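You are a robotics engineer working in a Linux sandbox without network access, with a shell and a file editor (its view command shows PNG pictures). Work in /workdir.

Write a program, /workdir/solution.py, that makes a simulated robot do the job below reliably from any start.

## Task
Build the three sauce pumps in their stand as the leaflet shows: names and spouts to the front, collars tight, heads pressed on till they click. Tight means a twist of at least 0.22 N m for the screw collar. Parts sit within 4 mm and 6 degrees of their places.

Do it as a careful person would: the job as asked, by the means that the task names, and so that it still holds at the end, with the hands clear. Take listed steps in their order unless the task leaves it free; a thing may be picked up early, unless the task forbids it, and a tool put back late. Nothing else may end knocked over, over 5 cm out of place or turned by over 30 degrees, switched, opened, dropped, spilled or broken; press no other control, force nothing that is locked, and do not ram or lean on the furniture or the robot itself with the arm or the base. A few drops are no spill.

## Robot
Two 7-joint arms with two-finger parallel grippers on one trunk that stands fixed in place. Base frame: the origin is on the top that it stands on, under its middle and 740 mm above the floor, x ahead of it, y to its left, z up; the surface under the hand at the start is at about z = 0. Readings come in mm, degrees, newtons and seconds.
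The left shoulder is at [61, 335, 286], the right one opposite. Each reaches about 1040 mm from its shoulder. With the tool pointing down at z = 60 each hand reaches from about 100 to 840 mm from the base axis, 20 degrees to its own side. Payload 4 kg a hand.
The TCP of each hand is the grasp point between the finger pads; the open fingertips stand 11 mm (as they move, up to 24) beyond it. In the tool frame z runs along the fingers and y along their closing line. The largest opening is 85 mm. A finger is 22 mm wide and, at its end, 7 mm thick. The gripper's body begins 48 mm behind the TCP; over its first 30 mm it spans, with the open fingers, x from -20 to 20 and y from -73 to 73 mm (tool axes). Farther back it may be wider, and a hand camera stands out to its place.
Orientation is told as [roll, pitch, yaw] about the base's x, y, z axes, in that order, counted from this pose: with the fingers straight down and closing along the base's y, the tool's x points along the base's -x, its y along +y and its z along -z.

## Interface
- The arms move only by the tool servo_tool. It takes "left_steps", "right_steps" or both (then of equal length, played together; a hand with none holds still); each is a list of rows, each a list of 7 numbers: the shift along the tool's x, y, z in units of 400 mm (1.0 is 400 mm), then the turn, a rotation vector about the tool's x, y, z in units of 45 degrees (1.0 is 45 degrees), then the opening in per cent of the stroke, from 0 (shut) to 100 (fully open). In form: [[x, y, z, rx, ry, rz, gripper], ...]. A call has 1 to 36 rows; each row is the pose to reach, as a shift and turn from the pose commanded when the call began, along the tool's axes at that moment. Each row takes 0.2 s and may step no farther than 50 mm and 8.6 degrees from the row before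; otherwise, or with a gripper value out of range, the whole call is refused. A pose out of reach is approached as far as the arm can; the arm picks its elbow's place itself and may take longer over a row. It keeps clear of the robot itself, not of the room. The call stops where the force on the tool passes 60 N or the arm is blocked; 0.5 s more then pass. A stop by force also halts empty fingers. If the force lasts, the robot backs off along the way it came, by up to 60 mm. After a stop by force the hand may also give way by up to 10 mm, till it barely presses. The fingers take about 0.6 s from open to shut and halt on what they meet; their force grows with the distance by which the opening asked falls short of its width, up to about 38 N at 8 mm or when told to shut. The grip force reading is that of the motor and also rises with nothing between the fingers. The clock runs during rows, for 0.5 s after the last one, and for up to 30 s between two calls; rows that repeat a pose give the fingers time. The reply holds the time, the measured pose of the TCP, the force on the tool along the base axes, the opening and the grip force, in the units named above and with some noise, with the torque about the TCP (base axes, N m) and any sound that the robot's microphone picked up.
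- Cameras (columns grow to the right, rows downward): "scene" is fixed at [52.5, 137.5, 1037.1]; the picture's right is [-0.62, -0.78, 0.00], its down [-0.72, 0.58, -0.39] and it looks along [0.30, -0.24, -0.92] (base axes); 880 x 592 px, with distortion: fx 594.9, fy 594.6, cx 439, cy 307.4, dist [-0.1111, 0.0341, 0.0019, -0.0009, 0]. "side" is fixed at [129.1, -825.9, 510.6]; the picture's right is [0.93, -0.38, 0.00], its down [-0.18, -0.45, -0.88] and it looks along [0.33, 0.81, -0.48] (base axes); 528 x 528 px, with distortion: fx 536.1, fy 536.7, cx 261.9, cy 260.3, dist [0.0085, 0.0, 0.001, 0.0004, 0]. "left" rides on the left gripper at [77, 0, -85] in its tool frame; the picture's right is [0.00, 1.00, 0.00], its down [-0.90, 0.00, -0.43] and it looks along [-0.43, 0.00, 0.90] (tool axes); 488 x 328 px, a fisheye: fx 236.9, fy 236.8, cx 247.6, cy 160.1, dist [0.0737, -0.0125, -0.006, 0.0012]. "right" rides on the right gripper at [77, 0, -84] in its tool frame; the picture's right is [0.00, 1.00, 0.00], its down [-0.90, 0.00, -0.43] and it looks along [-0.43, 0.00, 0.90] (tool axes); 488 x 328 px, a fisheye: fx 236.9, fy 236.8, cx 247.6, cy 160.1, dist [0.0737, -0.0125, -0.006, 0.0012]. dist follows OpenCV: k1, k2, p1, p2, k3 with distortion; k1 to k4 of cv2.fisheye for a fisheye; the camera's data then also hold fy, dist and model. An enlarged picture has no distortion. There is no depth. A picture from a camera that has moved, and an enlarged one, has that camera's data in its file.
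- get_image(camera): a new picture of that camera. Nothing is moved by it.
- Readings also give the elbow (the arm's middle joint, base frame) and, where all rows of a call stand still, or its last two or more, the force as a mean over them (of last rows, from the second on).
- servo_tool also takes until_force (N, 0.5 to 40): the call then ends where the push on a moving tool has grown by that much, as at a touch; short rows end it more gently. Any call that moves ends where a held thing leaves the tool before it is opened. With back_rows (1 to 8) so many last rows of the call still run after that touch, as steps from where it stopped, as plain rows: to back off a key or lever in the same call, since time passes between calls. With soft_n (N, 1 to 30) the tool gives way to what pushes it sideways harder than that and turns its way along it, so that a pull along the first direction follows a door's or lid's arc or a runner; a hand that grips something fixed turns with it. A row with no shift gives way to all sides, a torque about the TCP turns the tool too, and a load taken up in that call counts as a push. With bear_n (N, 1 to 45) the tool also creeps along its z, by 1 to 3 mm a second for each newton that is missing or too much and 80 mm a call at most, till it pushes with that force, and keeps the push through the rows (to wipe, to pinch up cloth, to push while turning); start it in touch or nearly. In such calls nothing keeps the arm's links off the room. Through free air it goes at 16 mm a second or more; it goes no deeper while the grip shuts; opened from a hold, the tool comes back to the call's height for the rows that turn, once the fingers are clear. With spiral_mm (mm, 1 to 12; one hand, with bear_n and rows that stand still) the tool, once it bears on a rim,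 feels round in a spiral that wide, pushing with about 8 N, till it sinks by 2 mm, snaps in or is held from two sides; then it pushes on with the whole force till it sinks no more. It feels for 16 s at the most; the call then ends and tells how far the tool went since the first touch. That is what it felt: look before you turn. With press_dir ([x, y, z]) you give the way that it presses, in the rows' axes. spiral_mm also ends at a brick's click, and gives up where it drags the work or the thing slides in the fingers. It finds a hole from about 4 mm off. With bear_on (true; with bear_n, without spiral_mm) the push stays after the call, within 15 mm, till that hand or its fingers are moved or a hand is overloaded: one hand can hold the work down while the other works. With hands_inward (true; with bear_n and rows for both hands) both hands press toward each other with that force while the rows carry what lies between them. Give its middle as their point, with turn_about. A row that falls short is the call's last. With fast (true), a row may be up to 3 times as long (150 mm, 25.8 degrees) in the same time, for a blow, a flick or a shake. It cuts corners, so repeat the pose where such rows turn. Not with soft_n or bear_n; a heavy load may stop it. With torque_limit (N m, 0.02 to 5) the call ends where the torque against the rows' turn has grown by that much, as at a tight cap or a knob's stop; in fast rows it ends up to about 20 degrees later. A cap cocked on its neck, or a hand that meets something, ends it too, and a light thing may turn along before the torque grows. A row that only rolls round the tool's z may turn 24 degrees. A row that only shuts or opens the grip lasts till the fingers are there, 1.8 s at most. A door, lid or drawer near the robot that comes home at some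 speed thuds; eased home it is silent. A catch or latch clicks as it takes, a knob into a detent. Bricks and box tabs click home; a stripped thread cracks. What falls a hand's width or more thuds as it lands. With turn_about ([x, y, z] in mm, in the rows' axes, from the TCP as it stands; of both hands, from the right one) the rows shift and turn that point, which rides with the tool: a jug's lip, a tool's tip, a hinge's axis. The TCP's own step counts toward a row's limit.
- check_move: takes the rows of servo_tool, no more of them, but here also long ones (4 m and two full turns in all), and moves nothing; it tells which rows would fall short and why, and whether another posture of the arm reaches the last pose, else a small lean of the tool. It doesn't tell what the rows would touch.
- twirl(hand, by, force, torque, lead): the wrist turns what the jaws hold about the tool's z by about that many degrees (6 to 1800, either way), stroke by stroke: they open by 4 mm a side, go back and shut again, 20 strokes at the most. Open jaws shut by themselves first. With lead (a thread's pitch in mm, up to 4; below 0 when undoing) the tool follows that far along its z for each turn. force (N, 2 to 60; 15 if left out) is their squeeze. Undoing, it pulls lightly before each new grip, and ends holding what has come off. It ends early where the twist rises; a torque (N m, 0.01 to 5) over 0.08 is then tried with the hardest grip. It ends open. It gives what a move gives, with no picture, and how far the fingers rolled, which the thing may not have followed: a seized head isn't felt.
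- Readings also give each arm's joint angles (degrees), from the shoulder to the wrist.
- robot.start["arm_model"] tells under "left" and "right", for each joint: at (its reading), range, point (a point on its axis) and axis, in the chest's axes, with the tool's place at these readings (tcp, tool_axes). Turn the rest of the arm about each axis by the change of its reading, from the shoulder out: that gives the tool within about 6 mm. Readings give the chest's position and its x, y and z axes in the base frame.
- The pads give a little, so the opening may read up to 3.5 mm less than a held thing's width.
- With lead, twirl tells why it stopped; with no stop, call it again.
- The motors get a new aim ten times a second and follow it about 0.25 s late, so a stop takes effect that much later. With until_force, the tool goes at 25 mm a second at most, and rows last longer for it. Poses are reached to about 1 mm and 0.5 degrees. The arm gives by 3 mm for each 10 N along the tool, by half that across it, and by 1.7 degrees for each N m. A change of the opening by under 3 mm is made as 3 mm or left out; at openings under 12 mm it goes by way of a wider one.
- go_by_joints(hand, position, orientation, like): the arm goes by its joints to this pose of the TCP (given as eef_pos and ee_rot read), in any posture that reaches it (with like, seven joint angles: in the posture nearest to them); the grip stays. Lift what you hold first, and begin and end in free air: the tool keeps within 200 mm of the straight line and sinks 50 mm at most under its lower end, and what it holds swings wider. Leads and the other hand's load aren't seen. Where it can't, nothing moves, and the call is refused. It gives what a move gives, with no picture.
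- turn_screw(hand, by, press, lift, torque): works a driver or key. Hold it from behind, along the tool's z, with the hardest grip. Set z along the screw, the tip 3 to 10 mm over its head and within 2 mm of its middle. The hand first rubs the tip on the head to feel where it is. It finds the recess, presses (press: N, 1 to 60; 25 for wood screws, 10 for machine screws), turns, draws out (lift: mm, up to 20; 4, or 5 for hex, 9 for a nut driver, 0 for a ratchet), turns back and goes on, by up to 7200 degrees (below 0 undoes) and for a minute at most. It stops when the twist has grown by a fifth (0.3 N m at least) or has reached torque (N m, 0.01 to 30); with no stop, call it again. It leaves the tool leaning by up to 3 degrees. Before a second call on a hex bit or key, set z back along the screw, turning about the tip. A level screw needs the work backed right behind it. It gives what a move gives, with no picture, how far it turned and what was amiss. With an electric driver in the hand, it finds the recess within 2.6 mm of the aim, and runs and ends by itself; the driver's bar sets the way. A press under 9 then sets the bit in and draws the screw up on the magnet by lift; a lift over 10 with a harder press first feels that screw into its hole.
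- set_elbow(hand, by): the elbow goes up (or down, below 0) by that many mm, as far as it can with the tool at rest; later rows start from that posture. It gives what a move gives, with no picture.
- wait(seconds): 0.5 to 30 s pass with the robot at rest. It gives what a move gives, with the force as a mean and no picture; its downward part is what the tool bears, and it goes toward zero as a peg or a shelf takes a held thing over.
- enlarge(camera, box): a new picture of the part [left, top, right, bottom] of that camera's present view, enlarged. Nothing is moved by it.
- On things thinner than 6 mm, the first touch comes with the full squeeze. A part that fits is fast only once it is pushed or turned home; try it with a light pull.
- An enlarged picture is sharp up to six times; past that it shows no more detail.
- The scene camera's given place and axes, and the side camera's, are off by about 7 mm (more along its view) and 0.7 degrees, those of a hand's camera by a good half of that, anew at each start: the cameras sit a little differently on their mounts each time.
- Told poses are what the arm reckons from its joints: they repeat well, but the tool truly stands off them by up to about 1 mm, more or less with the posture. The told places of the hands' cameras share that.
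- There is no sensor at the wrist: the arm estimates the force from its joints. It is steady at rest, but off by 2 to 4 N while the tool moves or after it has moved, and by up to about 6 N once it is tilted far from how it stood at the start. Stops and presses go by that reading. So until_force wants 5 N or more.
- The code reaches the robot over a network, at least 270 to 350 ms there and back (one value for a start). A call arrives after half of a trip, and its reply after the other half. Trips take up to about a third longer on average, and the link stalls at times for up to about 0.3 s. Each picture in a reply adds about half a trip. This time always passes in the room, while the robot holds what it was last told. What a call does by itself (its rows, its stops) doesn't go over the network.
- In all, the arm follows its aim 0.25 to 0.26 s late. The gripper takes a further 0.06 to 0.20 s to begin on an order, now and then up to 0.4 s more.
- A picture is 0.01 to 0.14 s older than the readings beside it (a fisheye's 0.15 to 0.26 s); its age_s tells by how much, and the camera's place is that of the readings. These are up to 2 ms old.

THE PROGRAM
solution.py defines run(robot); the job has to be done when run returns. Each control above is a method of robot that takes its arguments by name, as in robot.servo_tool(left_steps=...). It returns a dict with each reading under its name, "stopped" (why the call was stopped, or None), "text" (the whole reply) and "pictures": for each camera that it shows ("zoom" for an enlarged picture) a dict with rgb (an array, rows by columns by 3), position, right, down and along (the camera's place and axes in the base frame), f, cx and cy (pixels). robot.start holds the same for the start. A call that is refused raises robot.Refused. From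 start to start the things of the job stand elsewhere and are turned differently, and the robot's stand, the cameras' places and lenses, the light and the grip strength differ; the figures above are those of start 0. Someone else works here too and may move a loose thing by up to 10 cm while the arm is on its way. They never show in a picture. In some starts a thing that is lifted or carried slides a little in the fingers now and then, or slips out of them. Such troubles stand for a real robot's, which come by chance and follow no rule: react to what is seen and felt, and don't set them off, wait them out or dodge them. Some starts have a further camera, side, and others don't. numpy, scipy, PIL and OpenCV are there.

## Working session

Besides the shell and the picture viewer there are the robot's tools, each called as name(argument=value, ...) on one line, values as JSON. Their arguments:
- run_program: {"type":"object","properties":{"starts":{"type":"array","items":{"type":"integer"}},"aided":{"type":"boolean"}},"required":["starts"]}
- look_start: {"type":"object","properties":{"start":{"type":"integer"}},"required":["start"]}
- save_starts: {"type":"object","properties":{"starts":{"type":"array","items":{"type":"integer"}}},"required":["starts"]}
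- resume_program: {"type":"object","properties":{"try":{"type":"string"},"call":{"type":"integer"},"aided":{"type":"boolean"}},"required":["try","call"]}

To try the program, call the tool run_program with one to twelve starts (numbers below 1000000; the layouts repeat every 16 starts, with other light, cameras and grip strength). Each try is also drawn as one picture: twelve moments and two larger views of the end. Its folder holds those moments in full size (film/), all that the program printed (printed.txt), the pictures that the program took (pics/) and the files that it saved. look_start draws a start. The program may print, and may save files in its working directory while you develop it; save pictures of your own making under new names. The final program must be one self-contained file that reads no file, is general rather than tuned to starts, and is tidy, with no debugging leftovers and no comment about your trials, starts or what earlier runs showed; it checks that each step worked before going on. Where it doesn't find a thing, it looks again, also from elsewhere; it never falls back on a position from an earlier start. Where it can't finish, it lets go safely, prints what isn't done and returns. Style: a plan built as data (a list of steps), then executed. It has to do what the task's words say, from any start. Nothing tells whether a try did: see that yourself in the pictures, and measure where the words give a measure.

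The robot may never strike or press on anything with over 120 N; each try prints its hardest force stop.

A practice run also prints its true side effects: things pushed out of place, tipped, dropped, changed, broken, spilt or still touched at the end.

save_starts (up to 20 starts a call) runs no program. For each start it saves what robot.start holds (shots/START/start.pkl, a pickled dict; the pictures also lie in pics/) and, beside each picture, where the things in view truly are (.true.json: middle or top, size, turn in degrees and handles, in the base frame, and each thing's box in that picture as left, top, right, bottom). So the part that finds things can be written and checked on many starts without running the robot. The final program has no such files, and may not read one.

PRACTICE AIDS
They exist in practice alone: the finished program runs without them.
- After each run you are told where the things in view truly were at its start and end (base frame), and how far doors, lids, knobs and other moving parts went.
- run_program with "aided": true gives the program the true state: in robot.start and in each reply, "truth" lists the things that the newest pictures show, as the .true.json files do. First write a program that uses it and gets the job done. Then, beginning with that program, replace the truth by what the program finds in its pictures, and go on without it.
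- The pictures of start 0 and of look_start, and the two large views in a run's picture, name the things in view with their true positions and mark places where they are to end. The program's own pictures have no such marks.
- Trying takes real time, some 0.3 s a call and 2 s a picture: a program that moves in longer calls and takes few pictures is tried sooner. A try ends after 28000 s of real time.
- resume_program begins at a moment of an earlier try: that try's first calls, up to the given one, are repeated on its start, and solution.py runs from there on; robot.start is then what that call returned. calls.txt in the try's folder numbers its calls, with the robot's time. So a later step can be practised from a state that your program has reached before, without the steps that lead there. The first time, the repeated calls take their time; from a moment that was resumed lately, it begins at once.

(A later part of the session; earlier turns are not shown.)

```bash
cd /workdir; cat dev/src/a_geom.py dev/src/b_model.py
```

```text
"""Builds the three sauce pumps in their stand, as the leaflet shows.

The hand cameras survey the table and fit edge models of the parts to what they see. The
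job is a list of steps, one for each part; a step looks again at its part and its place,
picks an arm and a grasp, sets the part in and checks the result by touch and by sight.
Lengths are in mm, angles in degrees, and poses are 4 x 4 matrices in the base frame.
"""
import itertools
from contextlib import suppress
from dataclasses import dataclass, replace
from functools import lru_cache

import cv2
import numpy as np
from scipy import fft, ndimage
from scipy.spatial.transform import Rotation

inv = np.linalg.inv
norm = np.linalg.norm


# ------------------------------------------------------------------------------ geometry

def frame(x=0.0, y=0.0, z=0.0, yaw=0.0, pitch=0.0, roll=0.0):
    (cy, cp, cr), (sy, sp, sr) = (f(np.radians([yaw, pitch, roll])) for f in (np.cos, np.sin))
    return np.array([[cy * cp, cy * sp * sr - sy * cr, cy * sp * cr + sy * sr, x],
                     [sy * cp, sy * sp * sr + cy * cr, sy * sp * cr - cy * sr, y],
                     [-sp, cp * sr, cp * cr, z],
                     [0.0, 0.0, 0.0, 1.0]])


def twist(motion):
    """The pose made of a shift and a rotation vector."""
    pose = frame(*motion[:3])
    pose[:3, :3] = cv2.Rodrigues(np.radians(np.array(motion[3:], float)))[0]
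    return pose


def motion_of(pose):
    return np.r_[pose[:3, 3], Rotation.from_matrix(pose[:3, :3]).as_rotvec(degrees=True)]


def moved(pose, points):
    return points @ pose[:3, :3].T + pose[:3, 3]


def raised(pose, height):
    return frame(z=height) @ pose


def yaw_of(pose):
    return np.degrees(np.arctan2(pose[1, 0], pose[0, 0]))


def lean_of(pose):
    return np.degrees(np.arccos(np.clip(pose[2, 2], -1, 1)))


def wrap(angle):
    return (angle + 180) % 360 - 180


def unit(vectors):
    return vectors / np.maximum(norm(vectors, axis=-1, keepdims=True), 1e-9)


DOWN = frame(pitch=180)


# ---------------------------------------------------------------------------- part models

@dataclass(frozen=True)
class Solid:
    """An upright box with rounded corners, or a cylinder; a hollow one is only a rim at z1."""
    half_x: float
    half_y: float
    z0: float
    z1: float
    corner: float = 0.0
    fillet: float = 0.0
    place: tuple = ()
    hollow: bool = False
    drawn: bool = True

    @lru_cache(None)
    def pose(self):
        return frame(*self.place)

    @lru_cache(None)
    def outline(self, step):
        """Points round the cross-section and their outward normals."""
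        core = np.array([self.half_x - self.corner, self.half_y - self.corner, 0])
        points, normals = [], []
        for quarter in range(4):
            axes = frame(yaw=90 * quarter)[:3, :3]
            out, along = np.abs(axes.T @ core)[:2]
            count, arc = round(2 * along / step), round(1.57 * self.corner / min(step, 1.5))
            for s in (np.arange(count) + 0.5) / max(count, 1):
                points.append(axes @ [out + self.corner, along * (2 * s - 1), 0])
                normals.append(axes[:, 0])
            for s in (np.arange(arc) + 0.5) / max(arc, 1) * np.pi / 2:
                normals.append(axes @ [np.cos(s), np.sin(s), 0])
                points.append(axes @ [out, along, 0] + self.corner * normals[-1])
        return np.array(points), np.array(normals)

    def edges(self, eye, step):
        """Points and tangents of the edges that face an eye, both in the part's frame."""
        eye = moved(inv(self.pose()), eye)
        outline, normals = self.outline(step)
        up = np.sign(self.z1 - self.z0)
        points, tangents = [], []
        for z, sign in ((self.z1, up),) if self.hollow else ((self.z1, up), (self.z0, -up)):
            core = outline - self.fillet * normals + [0, 0, z - sign * self.fillet]
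            side, cap = ((eye - core) * normals).sum(1), (eye[2] - core[:, 2]) * sign
            seen = cap > 0 if self.hollow else (side * cap < 0) | ((cap > 0) & (self.fillet < 1.3))
            side, cap = np.where(side * cap < 0, np.abs([side, cap]), 1.0)
            bulge = unit(cap[:, None] * normals + side[:, None] * [0, 0, sign])
            points.append((core + self.fillet * bulge)[seen])
            tangents.append(np.cross([0, 0, 1], normals[seen]))
        heights = np.arange(self.z0 + self.fillet + 1, self.z1 - self.fillet - 1, step)
        for signs in () if self.hollow else itertools.product((1, -1), (1, -1), (0,)):
            core = np.multiply(signs, [self.half_x - self.corner, self.half_y - self.corner, 0])
            across = unit(np.cross([0, 0, 1], eye - core))
            if across[0] * across[1] * signs[0] * signs[1] > 0:
                points.append(core + self.corner * np.abs(across) * signs + np.outer(heights, [0, 0, 1]))
                tangents.append(np.tile([0.0, 0, 1], (len(heights), 1)))
        return moved(self.pose(), np.vstack(points)), np.vstack(tangents) @ self.pose()[:3, :3].T

    def hides(self, points, eye):
        """Which points, in the part's frame, have this solid between them and the eye."""
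        local = inv(self.pose())
        start = moved(local, points) - [0, 0, (self.z0 + self.z1) / 2]
        ray = (eye - points) @ local[:3, :3].T + 1e-9
        shrink = 0.3 + 0.4 * self.fillet
        half = np.array([self.half_x, self.half_y, (self.z1 - self.z0) / 2]) - shrink
        radius = np.hypot(self.half_x - self.corner, self.half_y - self.corner) + self.corner - shrink
        one, two = (-half - start) / ray, (half - start) / ray
        length = (ray[:, :2] ** 2).sum(1)
        middle = -(start[:, :2] * ray[:, :2]).sum(1) / length
        chord = np.sqrt(np.maximum(middle ** 2 - ((start[:, :2] ** 2).sum(1) - radius ** 2) / length, 0))
        enter = np.maximum(np.minimum(one, two).max(1), middle - chord)
        leave = np.minimum(np.maximum(one, two).min(1), middle + chord)
        return np.maximum(enter, 0) < np.minimum(leave, 1)

    @lru_cache(None)
    def cloud(self, step):
        """Points all over the surface, in the part's frame."""
        spread = lambda low, high: np.linspace(low, high, int((high - low) / step) + 2)
        xs, ys = spread(-self.half_x, self.half_x), spread(-self.half_y, self.half_y)
        grid = np.stack(np.meshgrid(xs, ys, spread(self.z0, self.z1), indexing="ij"), -1)
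        shell = np.ones(grid.shape[:3], bool)
        shell[1:-1, 1:-1, 1:-1] = False
        points = grid[shell]
        core = np.array([self.half_x, self.half_y]) - self.corner
        inner = np.clip(points[:, :2], -core, core)
        outer = points[:, :2] - inner
        points[:, :2] = inner + unit(outer) * np.minimum(norm(outer, axis=1), self.corner)[:, None]
        return moved(self.pose(), points)


def rod(radius, z0, z1, **options):
    return Solid(radius, radius, z0, z1, radius, **options)


def rim(radius, z, **options):
    return rod(radius, z - 1, z, hollow=True, **options)


def sheet(low, high, half_width, **options):
    """A rectangle on the leaflet, measured up its slope."""
    x, _, z = moved(frame(z=6, pitch=60.5), np.array([-(low + high) / 2, 0, 0]))
    return Solid((high - low) / 2, half_width, -2, 0, place=(x, 0, z, 0, 60.5), **options)


def gripper(width):
    """The hand, in the tool frame, with its fingers this far apart."""
    tip = fingertip(width)
    solids = [Solid(36, 44, -150, -72, 25), Solid(14, 14, -100, -70, place=(77, 0)),
              Solid(25, 16, -125, -92, place=(55, 0)), rod(48, -320, -150),
              Solid(25, 30, -190, -145, place=(65, 0)), Solid(20, 40, -80, -48)]
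    for sign in (1, -1):
        span = lambda half_x, y0, y1, z0, z1: Solid(half_x, (y1 - y0) / 2, z0, z1,
                                                    place=(0, sign * (y0 + y1) / 2))
        knuckle = 64 + width / 9
        solids += [span(11, width / 2, width / 2 + 7, tip - 8, tip),
                   span(11, width / 2, width / 2 + 14, tip - 38, tip - 8),
                   span(20, width / 2 + 2, width / 2 + 14, tip - 58, tip - 38),
                   span(14, width / 2 + 14, width / 2 + 31, tip - 58, tip - 42),
                   span(20, 10, max(40, width / 2 + 14), -85, tip - 58),
                   span(14, 10, (width / 2 + 31 + knuckle) / 2, tip - 70, tip - 58),
                   span(14, 10, knuckle, -85, tip - 70)]
    return tuple(solids)


def fingertip(width):
    """How far the fingertips stand beyond the TCP."""
    return np.sqrt(57.5 ** 2 - (width / 2 - 5.5) ** 2) - 33


PITCH, COLUMN = 88.0, 100.7
POCKET_X, POCKET_FLOOR = -26.3, 8.0
RECESS_X, RECESS_FLOOR = 39.3, 6.0

SHAPES = {
    "stand": (Solid(39.5, 135, 0, 26, place=(-26.5, 0)), Solid(26.5, 135, 0, 13, place=(39.5, 0)),
              Solid(20.5, 126.5, RECESS_FLOOR, 13, place=(RECESS_X, 0), hollow=True),
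              *(Solid(29.3, 29.3, POCKET_FLOOR, 26, place=(POCKET_X, y), hollow=True)
                for y in (-PITCH, 0, PITCH))),
    "crock": (Solid(28, 28, 0, 62, 4, 4), rod(18.75, 60, 78, fillet=0.5), rim(16, 78)),
    "barrel": (rod(4, 0, 33), rod(11, 38, 59), rod(14.75, 63, 68, drawn=False), rod(18.2, 68, 70.2),
               rod(10.1, 70.2, 88.7), rim(9.2, 90), rim(7.5, 90), rim(6.45, 88.7)),
    "collar": (rod(23.6, 0, 15.5), rim(22.1, 17), rim(11.25, 17), rod(20.3, 14, 0, hollow=True)),
    "plunger": (rod(6, 0, 42.1), rod(4, 42.1, 49), rim(3, 50)),
    "head": (rod(13, 0, 17), rim(11.5, 19.2), rod(3.75, 13, 52.9, place=(0, 0, 14.05, 0, 90.6)),
             rod(3.75, 0, 9.7, place=(52.9, 0, 12.5, 0, 140))),
    "pan": (Solid(18, 124, 0, 17, 4, 1.5), Solid(19, 125, 16.5, 18, 4), Solid(17, 123, 2, 18, 2, hollow=True)),
    "plunger rack": (Solid(16, 95, 0, 18),),
    "barrel rack": (Solid(23, 95, 0, 74), *(rim(16, 74, place=(0, y)) for y in (-66, 0, 66))),
    "leaflet": (sheet(0, 300, 210), sheet(8, 270, 201.5, hollow=True), sheet(94, 182, 201.5, hollow=True),
                sheet(94, 270, COLUMN, hollow=True)),
}
SHAPES["full rack"] = SHAPES["plunger rack"] + tuple(
    rod(radius, z0, z1, place=(0, y)) for y in (-66, 0, 66) for radius, z0, z1 in ((6, 18, 47), (4, 47, 55)))
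SYMMETRY = {"stand": 360, "crock": 90, "barrel": 0, "collar": 0, "plunger": 0, "head": 360, "pan": 180,
            "plunger rack": 180, "full rack": 180, "barrel rack": 180}
ROUND = [kind for kind, period in SYMMETRY.items() if not period]


@dataclass(eq=False)
class Part:
    """A thing on the table. Its frame has z up its axis and x toward its front.

    Its score is 0 while it is lost; misses are the poses at which it was looked for in vain.
    """
    kind: str
    pose: np.ndarray
    score: float = 0.0
    name: str = ""
    tone: tuple = (0.0, -0.25, 0.35)
    misses: tuple = ()

    @property
    def solids(self):
        return SHAPES[self.kind]

    def cloud(self, step):
        return moved(self.pose, cloud_of(self.solids, step))

    def share_in(self, other):
        """The share of this part's surface that lies within another part."""
        if other.kind == self.kind and norm((other.pose - self.pose)[:3, 3]) < 8:
            return 1.0
        points = moved(inv(other.pose), self.cloud(6))
        return np.any([solid.hides(points, points + 0.01) for solid in other.solids if not solid.hollow],
                      axis=0).mean()


@lru_cache(64)
def cloud_of(solids, step):
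    return np.vstack([solid.cloud(step) for solid in solids if not solid.hollow])
```

```bash
cd /workdir; cat dev/src/c_see.py dev/src/c_sfind.py
```

```text
# -------------------------------------------------------------------------------- seeing

FLAT, UPRIGHT, FREE = (0, 1, 5), (0, 1, 2, 5), (0, 1, 2, 3, 4, 5)


class View:
    """An undistorted picture, with the hand that took it. mount corrects the told camera pose.

    Its tones are the logarithms of brightness, redness and blueness, packed as whole numbers.
    """

    STEPS = np.float32(4096)

    def __init__(self, picture, mount, tool, width):
        self.told, self.mount = np.eye(4), mount
        self.told[:3] = np.array([picture[key] for key in ("right", "down", "along", "position")]).T
        self.f, self.centre = picture["f"], np.array([picture["cx"], picture["cy"]])
        self.tool, self.width = tool, width
        self.hand = [moved(tool, solid.cloud(100)) for solid in gripper(round(width))[5:]]
        self.mask, self.masked_for = None, 0
        self.size = np.array(picture["rgb"].shape[1::-1])
        light = np.log(np.sqrt(cv2.GaussianBlur(np.float32(picture["rgb"]) ** 2, (0, 0), 0.8)) + 30)
        tones = light @ np.float32([[0.33, 2, 0], [0.34, -2, -2], [0.33, 0, 2]])
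        slopes = [cv2.Sobel(tones, -1, dx, 1 - dx, scale=1 / 8) for dx in (1, 0)]
        self.noise = float(np.median(norm(np.dstack(slopes), axis=2))) + 0.002
        self.packed = np.int16(tones * self.STEPS)

    @property
    def pose(self):
        return self.told @ self.mount

    def project(self, points):
        local = moved(inv(self.pose), points)
        return local[..., :2] / np.maximum(local[..., 2:], 1) * self.f + self.centre

    def sample(self, image, pixels):
        pixels = np.float32(pixels).reshape(len(pixels), -1, 2)
        return cv2.remap(image, pixels, None, cv2.INTER_LINEAR, borderMode=cv2.BORDER_REPLICATE)

    def tones(self, pixels):
        return self.sample(self.packed, pixels) / self.STEPS

    def shows(self, points, parts=()):
        """Which points lie in the picture and behind neither the hand nor one of the parts."""
        pixels = self.project(points)
        seen = ((pixels > 3) & (pixels < self.size - 4)).all(1)
        eye = self.pose[:3, 3]
        if seen.any():
            x, y, z = moved(inv(self.tool), points[seen]).T
            between_pads = (np.abs(y) < self.width / 2 + 0.5) & (x > -0.9 * z - 45)
            seen[seen] = between_pads | (self.sample(self.clear(), pixels[seen])[:, 0] > 0)
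        for part in parts:
            local = inv(part.pose)
            for solid in part.solids:
                if seen.any() and not solid.hollow:
                    seen[seen] = ~solid.hides(moved(local, points[seen]), moved(local, eye))
        return seen

    def clear(self):
        """A mask of the picture without the hand."""
        if np.abs(self.mount - self.masked_for).max() > 0.5:
            self.mask, self.masked_for = np.ones(self.size[::-1], np.uint8), self.mount.copy()
            for corners in self.hand:
                hull = cv2.convexHull(np.int32(self.project(corners)))
                cv2.fillConvexPoly(self.mask, hull, 0)
                cv2.polylines(self.mask, [hull], True, 0, int(self.f / 50) + 1)
        return self.mask

    def edges(self, part, parts, step):
        """The part's visible edge points, their picture normals, and pixels per mm of shift."""
        eye = moved(inv(part.pose), self.pose[:3, 3])
        found = [solid.edges(eye, step) for solid in part.solids if solid.drawn]
        points = moved(part.pose, np.vstack([points for points, _ in found]))
        tangents = np.vstack([tangents for _, tangents in found]) @ part.pose[:3, :3].T
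        seen = self.shows(points, {part, *parts})
        points, tangents = points[seen], tangents[seen]
        pixels = self.project(points)
        normals = unit(self.project(points + 0.1 * tangents) - pixels)[:, ::-1] * [1, -1]
        gains = ((self.project(points[:, None] + 0.1 * np.eye(3)) - pixels[:, None])
                 * normals[:, None]).sum(2) * 10
        return points, pixels, normals, gains

    def match(self, pixels, normals, reach):
        """For each edge point, the offset to the best picture edge within reach, and its merit."""
        steps = np.linspace(-1, 1, 25)
        line = pixels[:, None] + (steps[:, None] * (normals * reach[:, None])[:, None])
        forth, aside = 0.8 * normals[:, None], 0.8 * normals[:, None, ::-1] * [1, -1]
        a, b, c, d = (self.tones(line + i * forth + j * aside) for i in (1, -1) for j in (1, -1))
        across, along = norm(a + b - c - d, axis=2) / 3.2, norm(a - b + c - d, axis=2) / 3.2
        merit = across ** 2 / (across ** 2 + 6 * along ** 2 + (2 * self.noise) ** 2)
        linear = across * np.exp(0.6 * (a + b + c + d)[..., 0])
        before, here, after = linear[:, :-2], linear[:, 1:-1], linear[:, 2:]
        peaks = (here > before) & (here >= after)
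        best = np.argmax(peaks * (merit * across ** 0.3 * np.exp(-1.5 * steps ** 2))[:, 1:-1], axis=1)
        pick = np.arange(len(best)), best
        fraction = 0.5 * (before - after)[pick] / np.minimum((before - 2 * here + after)[pick], -1e-9)
        return ((steps[best + 1] + np.clip(fraction, -0.5, 0.5) / 12) * reach,
                (peaks * merit[:, 1:-1])[pick])


def fit(parts, views, others=(), reaches=(4, 2.5, 1.5, 1, 1), freedom=FLAT, axes=None, mount=None):
    """Moves parts (and a camera's mount, if given) till their edges lie on the pictures' edges.

    The parts move in the given degrees of freedom of `axes`, or else of a level frame at
    their middle. Each part's score is the share of its visible edges that the pictures show.
    """
    count = 6 * len(parts) + 6
    for reach in reaches:
        free = [6 * i + j for i in range(len(parts)) for j in freedom]
        if mount is not None:
            free += range(count - 6, count if reach < 5 else count - 3)
        normal, pull = np.eye(count) * 0.3, np.zeros(count)
        pivots = [frame(*part.cloud(100).mean(0)) if axes is None else axes for part in parts]
        for i, (part, pivot) in enumerate(zip(parts, pivots)):
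            met = total = 0.0
            for view in views:
                points, pixels, normals, gains = view.edges(part, [*parts, *others], step_for(part))
                if len(points) < 8:
                    continue
                scale = norm(gains, axis=1)
                span = np.maximum(reach * scale, 2.5)
                offsets, merit = view.match(pixels, normals, span)
                rows = np.zeros((len(points), count))
                rows[:, 6 * i:6 * i + 6] = leverage(pivot, points, gains)
                if view.mount is mount:
                    rows[:, -6:] = -leverage(view.pose, points, gains)
                weights = merit / (1 + (offsets / (0.35 * span)) ** 2) / (1 + (0.3 * scale) ** 2)
                normal += (rows.T * weights) @ rows
                pull += (rows.T * weights) @ offsets
                met += (scale * merit * np.exp(-(offsets / (1.2 + 0.5 * scale)) ** 2)).sum()
                total += scale.sum()
            part.score = met / (total + 10)
        change = np.zeros(count)
        change[free] = np.linalg.solve(normal[np.ix_(free, free)], pull[free])
        for i, (part, pivot) in enumerate(zip(parts, pivots)):
            pose = pivot @ twist(change[6 * i:6 * i + 6]) @ inv(pivot) @ part.pose
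            part.pose = pose @ frame(yaw=-yaw_of(inv(part.pose) @ pose)) if part.kind in ROUND else pose
        if mount is not None:
            mount[:] = mount @ twist(change[-6:])


def leverage(pivot, points, gains):
    """Pixels that edge points move for each mm and degree of motion in a pivot's axes."""
    turns = np.radians(np.cross(points - pivot[:3, 3], gains))
    return np.hstack([gains @ pivot[:3, :3], turns @ pivot[:3, :3]])


def step_for(part):
    return float(np.clip(round(max(solid.half_y for solid in part.solids) / 14), 1, 6))


def best_fit(part, views, others, starts, allowed=bool, **options):
    """A copy of the part, fitted from the best of several starting poses."""
    copies = [replace(part, pose=start) for start in starts]
    for copy in copies:
        fit([copy], views, [other for other in others if other is not part], **options)
    return max(copies, key=lambda copy: copy.score * allowed(copy))


def near(pose, spread):
    return [frame(x, y) @ pose for x, y in spread * np.array([[0, 0], [1, 0], [-1, 0], [0, 1], [0, -1]])]


def all_near(pose, spread, step=1.2):
    return [frame(x, y) @ pose for x, y in itertools.product(np.arange(-spread, spread + 0.1, step), repeat=2)]


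def calibrate(mount, parts, views):
    """Finds how a camera truly sits on its hand, from views of the same parts all round."""
    results = []
    for shift in np.vstack([np.zeros(3), np.diag([5, 5, 8]), np.diag([-5, -5, -8])]):
        mount[:], copies = frame(*shift), [replace(part) for part in parts]
        fit(copies, views, reaches=(16, 12, 12, 8, 8, 6, 4, 3, 2, 1.5, 1, 1), mount=mount)
        results.append((sum(copy.score for copy in copies), mount.copy(), copies))
    _, mount[:], copies = max(results, key=lambda result: result[0])
    for part, copy in zip(parts, copies):
        part.pose = copy.pose if copy.score > 0.4 else part.pose


@dataclass(frozen=True)
class Stock:
    """How many of a kind the kit has, and what tells one from the things round it."""
    count: int
    cell: float
    score: float
    light: tuple = (-9, 9)


STOCK = {"pan": Stock(1, 3, 0.3, (-9, -0.15)), "crock": Stock(3, 1.5, 0.3), "barrel rack": Stock(1, 3, 0.35),
         "full rack": Stock(1, 3, 0.28), "collar": Stock(3, 1.5, 0.36, (-9, -0.2)),
         "barrel": Stock(3, 1.5, 0.34, (-0.35, 9)), "head": Stock(3, 1.5, 0.34, (-9, -0.2)),
         "plunger": Stock(3, 1.0, 0.34, (-0.35, 9))}
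SAUCES = {"steak": (-0.47, 0.1, -0.05), "chili": (-0.4, 0.63, 0.05), "mustard": (-0.15, 0.05, -0.65)}
RACKED, NAME_BAND = 5.0, (28, 54)


def find(kind, sweep, known, rests=(frame(),)):
    """Parts of a kind that a sweep shows and that aren't known yet, the clearest first."""
    stock, found = STOCK[kind], []
    leaflets = [part for part in known if part.kind == "leaflet"]
    candidates = [best_fit(part, sweep.views, [other for other in known if part.share_in(other) == 0],
                           look_alikes(part), reaches=(4, 2, 2))
                  for rest in rests for part in sweep.search(kind, rest, stock.count + 5)]
    for part in sorted(candidates, key=lambda part: -part.score):
        part.tone = tint(part, sweep.views, known)
        if is_likely(part, [*known, *found]) and not any(lies_behind(part, leaflet) for leaflet in leaflets):
            part.name = min(SAUCES, key=lambda sauce: norm(part.tone - SAUCES[sauce])) if kind == "crock" else kind
            found.append(part)
    return found


def look_alikes(part):
    """A part's pose and those it may be mistaken for: a lying plunger's length is all one, but for its stem."""
    if part.kind != "plunger" or lean_of(part.pose) < 60:
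        return [part.pose]
    return [part.pose @ frame(z=shift) @ flip for shift in (0, 8, -8) for flip in (frame(), frame(z=50, roll=180))]


def is_likely(part, known):
    """Whether a fitted part is clear enough, as light as its kind, and in a place of its own."""
    stock = STOCK[part.kind]
    return (part.score > stock.score and stock.light[0] < part.tone[0] < stock.light[1]
            and all(part.share_in(other) + other.share_in(part) < 0.3 for other in known))


def find_at(part, views, known, poses):
    """Copies of a part that the views show at or near some poses."""
    copies = [best_fit(part, views, known, near(pose, 4), freedom=UPRIGHT) for pose in poses]
    return [copy for copy in copies if copy.score > 0.5 and is_likely(replace(copy, tone=tint(copy, views, known)), [])]


def likeness_map(part, views, known, corner, cell):
    """For a block of cells over the table, how well the views agree that a part's tone is there."""
    votes, counts = np.zeros((2, 91, 91, 30))
    for view, level in itertools.product(views, range(votes.shape[2])):
        spots = corner + cell * np.insert(np.indices(votes.shape[:2]).reshape(2, -1).T, 2, level, axis=1)
        seen = view.shows(spots, known)
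        if seen.sum() > 300:
            tones = view.tones(view.project(spots))[:, 0]
            unlike = norm((tones - np.median(tones[seen], axis=0) - part.tone) * [0.6, 1, 1], axis=1)
            votes[..., level] += (seen * np.exp(-(unlike / 0.3) ** 2)).reshape(votes.shape[:2])
            counts[..., level] += seen.reshape(votes.shape[:2])
    return (votes / (counts + 1)) ** 2


def find_fallen(part, views, known, room):
    """Copies of a part that has come to rest anyhow near where it was: found by its tone, then by its edges."""
    cell, corner = 4.0, np.r_[part.pose[:2, 3] - 180, 2]
    likeness = likeness_map(part, views, known, corner, cell)
    blobs = ndimage.gaussian_filter(likeness, 2, mode="constant")
    spots = corner + cell * np.argwhere((blobs == ndimage.maximum_filter(blobs, 9)) & (blobs > 0.01))
    spots = sorted(spots[room.fall(spots[:, None]) < 60],
                   key=lambda spot: -blobs[tuple(np.int32((spot - corner) / cell))])
    surface, random, found = cloud_of(part.solids, 6), np.random.default_rng(0), []
    for spot in spots[:3]:
        poses = np.tile(np.eye(4), (4000, 1, 1))
        poses[:, :3, :3] = Rotation.random(len(poses), random).as_matrix()
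        poses[:, :3, 3] = random.normal(spot, 8, (len(poses), 3)) - poses[:, :3, :3] @ surface.mean(0)
        clouds = np.array([moved(pose, surface) for pose in poses])
        falls = np.outer(room.fall(clouds), [0, 0, 1])
        poses[:, :3, 3] -= falls
        merit = ndimage.map_coordinates(likeness, ((clouds - falls[:, None] - corner) / cell).T, order=1).mean(0)
        found.append(best_fit(part, views, known, poses[np.argsort(-merit)[:40]], freedom=FREE,
                              allowed=lambda copy: abs(room.fall(copy.cloud(3))) < 6, reaches=(9, 7, 5, 4, 3, 2, 1.5)))
    return [copy for copy in found if abs(room.fall(copy.cloud(3))) < 6
            and is_likely(replace(copy, tone=tint(copy, views, known)), known)]


def lies_behind(part, leaflet):
    x, y = (inv(leaflet.pose) @ part.pose)[:2, 3]
    return x < (0 if abs(y) < leaflet.solids[0].half_y else -Room.WALL_DEPTH)


def find_stand(views, centre=(400, -200), half=700):
    """The stand: pale, and bluer than the table all over. Its pockets alone would fit either way round."""
    stands = [Part("stand", found.pose @ flip, name="stand")
              for found in Sweep(views, centre, half, 4).search("stand", frame(), 4)
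              for flip in (frame(), frame(2 * POCKET_X, yaw=180))]
    for stand in stands:
        fit([stand], views, reaches=(8, 5, 3, 2))
    return max(stands, key=lambda stand: stand.score + 0.5 * tint(stand, views)[2])


def find_leaflet(stand, views):
    """The leaflet, which leans back behind the stand. Its panels alone would also fit a column aside."""
    starts = [frame(stand.pose[0, 3] + x, stand.pose[1, 3] + y, yaw=180)
              for x in (80, 105, 130, 155) for y in (-75, -45, -15, 15, 45, 75)]
    leaflet = best_fit(Part("leaflet", None, name="leaflet"), views, [stand], starts, reaches=(20, 12, 7, 4))
    for shifts in ((-COLUMN, 0, COLUMN), (-7, 0, 7)):
        starts = [leaflet.pose @ frame(x, y, yaw=yaw) for x in (-6, 0, 6) for y in shifts for yaw in (-2, 0, 2)]
        leaflet = best_fit(leaflet, views, [stand], starts, reaches=(10, 6, 4, 3, 2))
    return leaflet


def find_kit(stand, views):
    """Everything of the kit that the views show round the stand."""
    kit = [stand, find_leaflet(stand, views)]
    sweeps = {cell: Sweep(views, stand.pose[:2, 3] - [30, 0], 540, cell) for cell in (1.5, 3)}
    for kind, stock in STOCK.items():
        for part in find(kind, sweeps[stock.cell], kit) if kind != "plunger" else ():
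            if sum(other.name == part.name for other in kit) < (1 if kind == "crock" else stock.count):
                kit.append(part)
    for rack in [part for part in kit if part.kind == "full rack"]:
        rack.kind = rack.name = "plunger rack"
        kit += [Part("plunger", rack.pose @ frame(0, y, RACKED), 0.5, "plunger") for y in (-66, 0, 66)]
    return kit


def lettering(face, view, parts):
    """How strongly a crock's face, given as the crock's frame turned to it, shows upright strokes."""
    grid = np.stack(np.meshgrid(28.0, np.arange(-19, 19, 0.4), np.arange(*NAME_BAND, 0.8)), -1)[:, 0]
    points = moved(face, grid)
    if view.shows(points[::4, ::3].reshape(-1, 3), parts).mean() < 0.7:
        return np.nan
    patch = cv2.GaussianBlur(view.tones(view.project(points)), (0, 0), 1.2)
    return float(np.median(np.abs(patch[3:] - patch[:-3]).sum(2).max(1)))
```

```bash
cd /workdir; ls runs/031_start127/pics | grep png | awk -F_ '$1>520 && $1<610' | tr '\n' ' '; cat dev/src/d_kin.py dev/src/e_room.py
```

```text
522_zoom.png 524_zoom.png 529_zoom.png 531_zoom.png 538_zoom.png 540_zoom.png 556_zoom.png 558_zoom.png 560_zoom.png 563_zoom.png 571_zoom.png 572_zoom.png 574_zoom.png 575_zoom.png 577_zoom.png 578_zoom.png 583_zoom.png 585_zoom.png 587_zoom.png 588_zoom.png 590_zoom.png 591_zoom.png 593_zoom.png 594_zoom.png 599_zoom.png 600_zoom.png 602_zoom.png 603_zoom.png 605_zoom.png 606_zoom.png 608_zoom.png 609_zoom.png 

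# ---------------------------------------------------------------------------- kinematics

SHOULDER = {"left": np.array([60.0, 330.0, 285.8]), "right": np.array([60.0, -330.0, 285.8])}
JOINT_SIGNS = {"left": np.array([-1, 1, 1, 1, 1, 1, 1]), "right": np.array([1, 1, -1, 1, -1, 1, -1])}
UPPER_ARM, FOREARM, HAND = 420.8, 314.4, 309.5
UPPER_ARM_LEAN = 12.0  # an upper arm that stands steeper than this tends to twist in long moves
JOINT_RANGE = np.array([[-150, 150], [-40, 110], [-90, 90], [14, 142], [-120, 120], [12, 113],
                        [-166, 166]])


def posture(side, poses):
    """Joint angles that reach tool poses with the elbow straight above the arm's line."""
    poses = np.reshape(poses, (-1, 4, 4))
    wrist = poses[:, :3, 3] - HAND * poses[:, :3, 2] - SHOULDER[side]
    reach = norm(wrist, axis=1)
    swing = np.arctan2(wrist[:, 1], wrist[:, 0])
    bend = np.arccos(np.clip((reach ** 2 - UPPER_ARM ** 2 - FOREARM ** 2)
                             / (2 * UPPER_ARM * FOREARM), -1, 1))
    lift = np.arccos(wrist[:, 2] / reach) - np.arctan2(FOREARM * np.sin(bend),
                                                       UPPER_ARM + FOREARM * np.cos(bend))
    forearm = Rotation.from_euler("ZY", np.c_[swing, lift + bend]).as_matrix()
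    hand = forearm.transpose(0, 2, 1) @ poses[:, :3, :3]
    return np.degrees(np.c_[swing, lift, 0 * lift, bend, np.arctan2(hand[:, 1, 2], hand[:, 0, 2]),
                            np.arccos(np.clip(hand[:, 2, 2], -1, 1)),
                            np.arctan2(-hand[:, 2, 1], hand[:, 2, 0])])


def ease(side, poses):
    """For each tool pose, how many degrees the tightest joint has to spare."""
    joints = posture(side, poses)
    return np.minimum(joints - JOINT_RANGE[:, 0], JOINT_RANGE[:, 1] - joints).min(axis=1)


def around(side, bearing, radius, height, turn=90):
    """A tool pose that points down, in polar coordinates about a shoulder."""
    return frame(*SHOULDER[side][:2], yaw=bearing) @ frame(radius, 0, height, turn) @ DOWN


def polar(side, pose):
    """A tool pose as bearing, radius, height, lean (two numbers) and unwrapped wrist roll."""
    x, y = pose[:2, 3] - SHOULDER[side][:2]
    bearing = np.degrees(np.arctan2(y, x))
    local = frame(yaw=-bearing) @ pose
    lean = unit(np.cross([0, 0, -1], local[:3, 2])) * (180 - lean_of(local))
    roll = -yaw_of(twist([0, 0, 0, *-lean]) @ local @ DOWN) + 180
    wrist = posture(side, pose)[0, 6]
    return np.array([bearing, np.hypot(x, y), pose[2, 3], *lean[:2], wrist + wrap(roll - wrist)])


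def from_polar(side, values):
    bearing, radius, height, lean_x, lean_y, roll = values
    return (frame(*SHOULDER[side][:2], yaw=bearing) @ twist([radius, 0, height, lean_x, lean_y, 0])
            @ frame(yaw=180 - roll) @ DOWN)


def between(start, goal, step=40.0, turn=7.5):
    """Poses along the straight line to a goal, without the start."""
    motion = motion_of(inv(start) @ goal)
    count = int(max(1, np.ceil(norm(motion[:3]) / step), np.ceil(norm(motion[3:]) / turn)))
    return [start @ twist(motion * (i + 1) / count) for i in range(count)]


# --------------------------------------------------------------------------- free space

class Room:
    """A map of how high things stand. Ground beyond the kit may hold things of unknown shape."""

    CELL, CORNER, SIZE = 2.0, np.array([-300.0, -1200.0]), (700, 1150)
    MARGINS = (1, 2, 4, 8, 14)
    STRANGE_HEIGHT, LEAFLET_HEIGHT, LEAFLET_DEPTH, WALL_DEPTH = 180.0, 275.0, 140.0, 188.0
    ROBOT = (rod(72, 0, 400, place=(60, 330)), rod(72, 0, 400, place=(60, -330)), Solid(90, 75, 0, 400, 45))

    def __init__(self, parts, worktop):
        ground = np.stack(np.indices(self.SIZE), -1) * self.CELL + self.CORNER
        height, robot = np.zeros((2, *self.SIZE), np.float32)
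        for part in parts:
            points = part.cloud(1.4)
            np.maximum.at(height, self.cells(points), points[:, 2])
        robot[self.cells(cloud_of(self.ROBOT, 5))] = self.ROBOT[0].z1
        robot = cv2.morphologyEx(robot, cv2.MORPH_CLOSE, np.ones((5, 5)))
        self.from_robot = self.distance_to(robot > 0) - self.distance_to(robot == 0)
        leaflet = next((part.pose for part in parts if part.kind == "leaflet"), None)
        if leaflet is None:
            height = np.maximum(height, self.LEAFLET_HEIGHT)
            self.depth = self.beyond = np.zeros(self.SIZE, np.float32)
        else:
            self.depth = (leaflet[:2, 3] - ground) @ leaflet[:2, 0]
            height[self.depth > self.WALL_DEPTH] = 2000
            inside = np.zeros(self.SIZE, np.uint8)
            kit = np.vstack([worktop, *(part.cloud(100) for part in parts if part.kind == "stand" or not len(worktop))])
            cv2.fillConvexPoly(inside, cv2.convexHull(np.int32(np.c_[self.cells(kit)][:, ::-1])), 1)
            self.beyond = self.distance_to(inside)
        self.strange = np.where(self.depth > 0, self.LEAFLET_HEIGHT, self.STRANGE_HEIGHT)
        discs = (cv2.getStructuringElement(cv2.MORPH_ELLIPSE, (m | 1, m | 1)) for m in self.MARGINS)
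        self.heights = [cv2.dilate(height, disc) for disc in discs]

    def distance_to(self, cells):
        return cv2.distanceTransform(np.uint8(cells == 0), cv2.DIST_L2, 3) * self.CELL

    def space(self, spots):
        """How far spots on the table are from the nearest thing, and from unknown ground."""
        return self.distance_to((self.heights[0] > 0) | (self.beyond > 40) | (self.from_robot < 0))[self.cells(spots)]

    def cells(self, points):
        index = np.clip(np.rint((points[..., :2] - self.CORNER) / self.CELL), 0, np.subtract(self.SIZE, 1))
        return index[..., 0].astype(int), index[..., 1].astype(int)

    def gap(self, points):
        """The widest of the margins that all points keep from known things; 0 if they touch."""
        cells = self.cells(points)
        return max([m for m, height in zip(self.MARGINS, self.heights)
                    if (points[..., 2] > height[cells] + 1.5).all() and self.from_robot[cells].min() > 0], default=0)

    def fall(self, points):
        """How far the points can sink together till one of them rests on something."""
        return (points[..., 2] - self.heights[0][self.cells(points)]).min(axis=-1)

    def risk(self, points):
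        """How far the points reach out over unknown ground, toward the wall or toward the robot."""
        cells = self.cells(points)
        return max((self.beyond[cells] * (points[..., 2] < self.strange[cells])).max(),
                   2 * (self.depth[cells].max() - self.LEAFLET_DEPTH), 2 * (35 - self.from_robot[cells].min()))

    def lift(self, points):
        """How far the points have to be raised to pass well over everything."""
        cells = self.cells(points)
        floor = np.maximum(self.heights[-1][cells], (self.beyond[cells] > 60) * self.strange[cells])
        return (floor + 14 - points[..., 2]).max(axis=-1)


def paths(side, start, goal):
    """Some ways over the table from one tool pose to another, the plainest first."""
    ends = polar(side, start), polar(side, goal)
    span = np.abs(ends[1] - ends[0])
    count = 2 * int(max(np.hypot(span[1], np.radians(span[0]) * max(ends[0][1], ends[1][1])) / 42,
                        np.hypot(abs((ends[1] - ends[0])[[0, 5]] @ [1, -1]), norm(span[3:5])) / 8) + 1)
    share = np.linspace(0, 1, count + 1)
    midway = np.minimum(1, 4 * np.minimum(share, 1 - share))
    arc = ends[0] + np.outer(share, ends[1] - ends[0])
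    chord, tucked, bowed = arc.copy(), arc.copy(), arc.copy()
    x, y = (start[:2, 3] + np.outer(share, (goal - start)[:2, 3]) - SHOULDER[side][:2]).T
    for values, ahead in ((chord, x), (bowed, x + midway * (290 - x))):
        values[:, 0], values[:, 1] = np.degrees(np.arctan2(y, ahead)), np.hypot(ahead, y)
    tucked[:, 1] += midway * (360 - arc[:, 1])
    for turning in (share, np.clip(2 * share - 0.5, 0, 1), np.minimum(2 * share, 1), np.maximum(2 * share - 1, 0)):
        for values in (chord, arc, tucked, bowed):
            values[:, 3:] = ends[0][3:] + np.outer(turning, (ends[1] - ends[0])[3:])
            yield np.array([from_polar(side, row) for row in values])


def route(side, start, goal, room, body, extra, lowest, step):
    """Tool poses from start to goal: up, over as low as is clear, and down. None if there is no way."""
    options = []
    for detour, poses in enumerate(paths(side, start, goal)):
        points = np.array([moved(pose, body) for pose in poses])
        need = np.maximum(poses[:, 2, 3] + room.lift(points) + extra, lowest)
        apart = np.abs(np.subtract.outer(*[np.arange(len(poses))] * 2))
        need = np.r_[start[2, 3], (need - 30 * np.maximum(apart - 1, 0)).max(1), goal[2, 3]]
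        poses[:, 2, 3] = np.minimum(np.maximum.accumulate(need), np.maximum.accumulate(need[::-1])[::-1])[1:-1]
        spare, aloof = ease(side, poses).min(), room.from_robot[room.cells(points)].min(axis=1)
        if spare > min(0, ease(side, start)[0]) - 3 and aloof.min() > min(8, aloof[0], aloof[-1]) - 4:
            steep, squeeze = max(UPPER_ARM_LEAN - posture(side, poses)[:, 1].min(), 0), max(35 - aloof.min(), 0)
            options.append((poses[:, 2, 3].max() + 12 * detour + 3 * squeeze + 5 * steep - 3 * min(spare, 10),
                            detour, poses))
    if not options:
        return None
    corners = [start, *min(options)[2][::2], goal]
    return [pose for a, b in zip(corners, corners[1:]) if norm(motion_of(inv(a) @ b)) > 0.5
            for pose in between(a, b, step, 8.4)]
```

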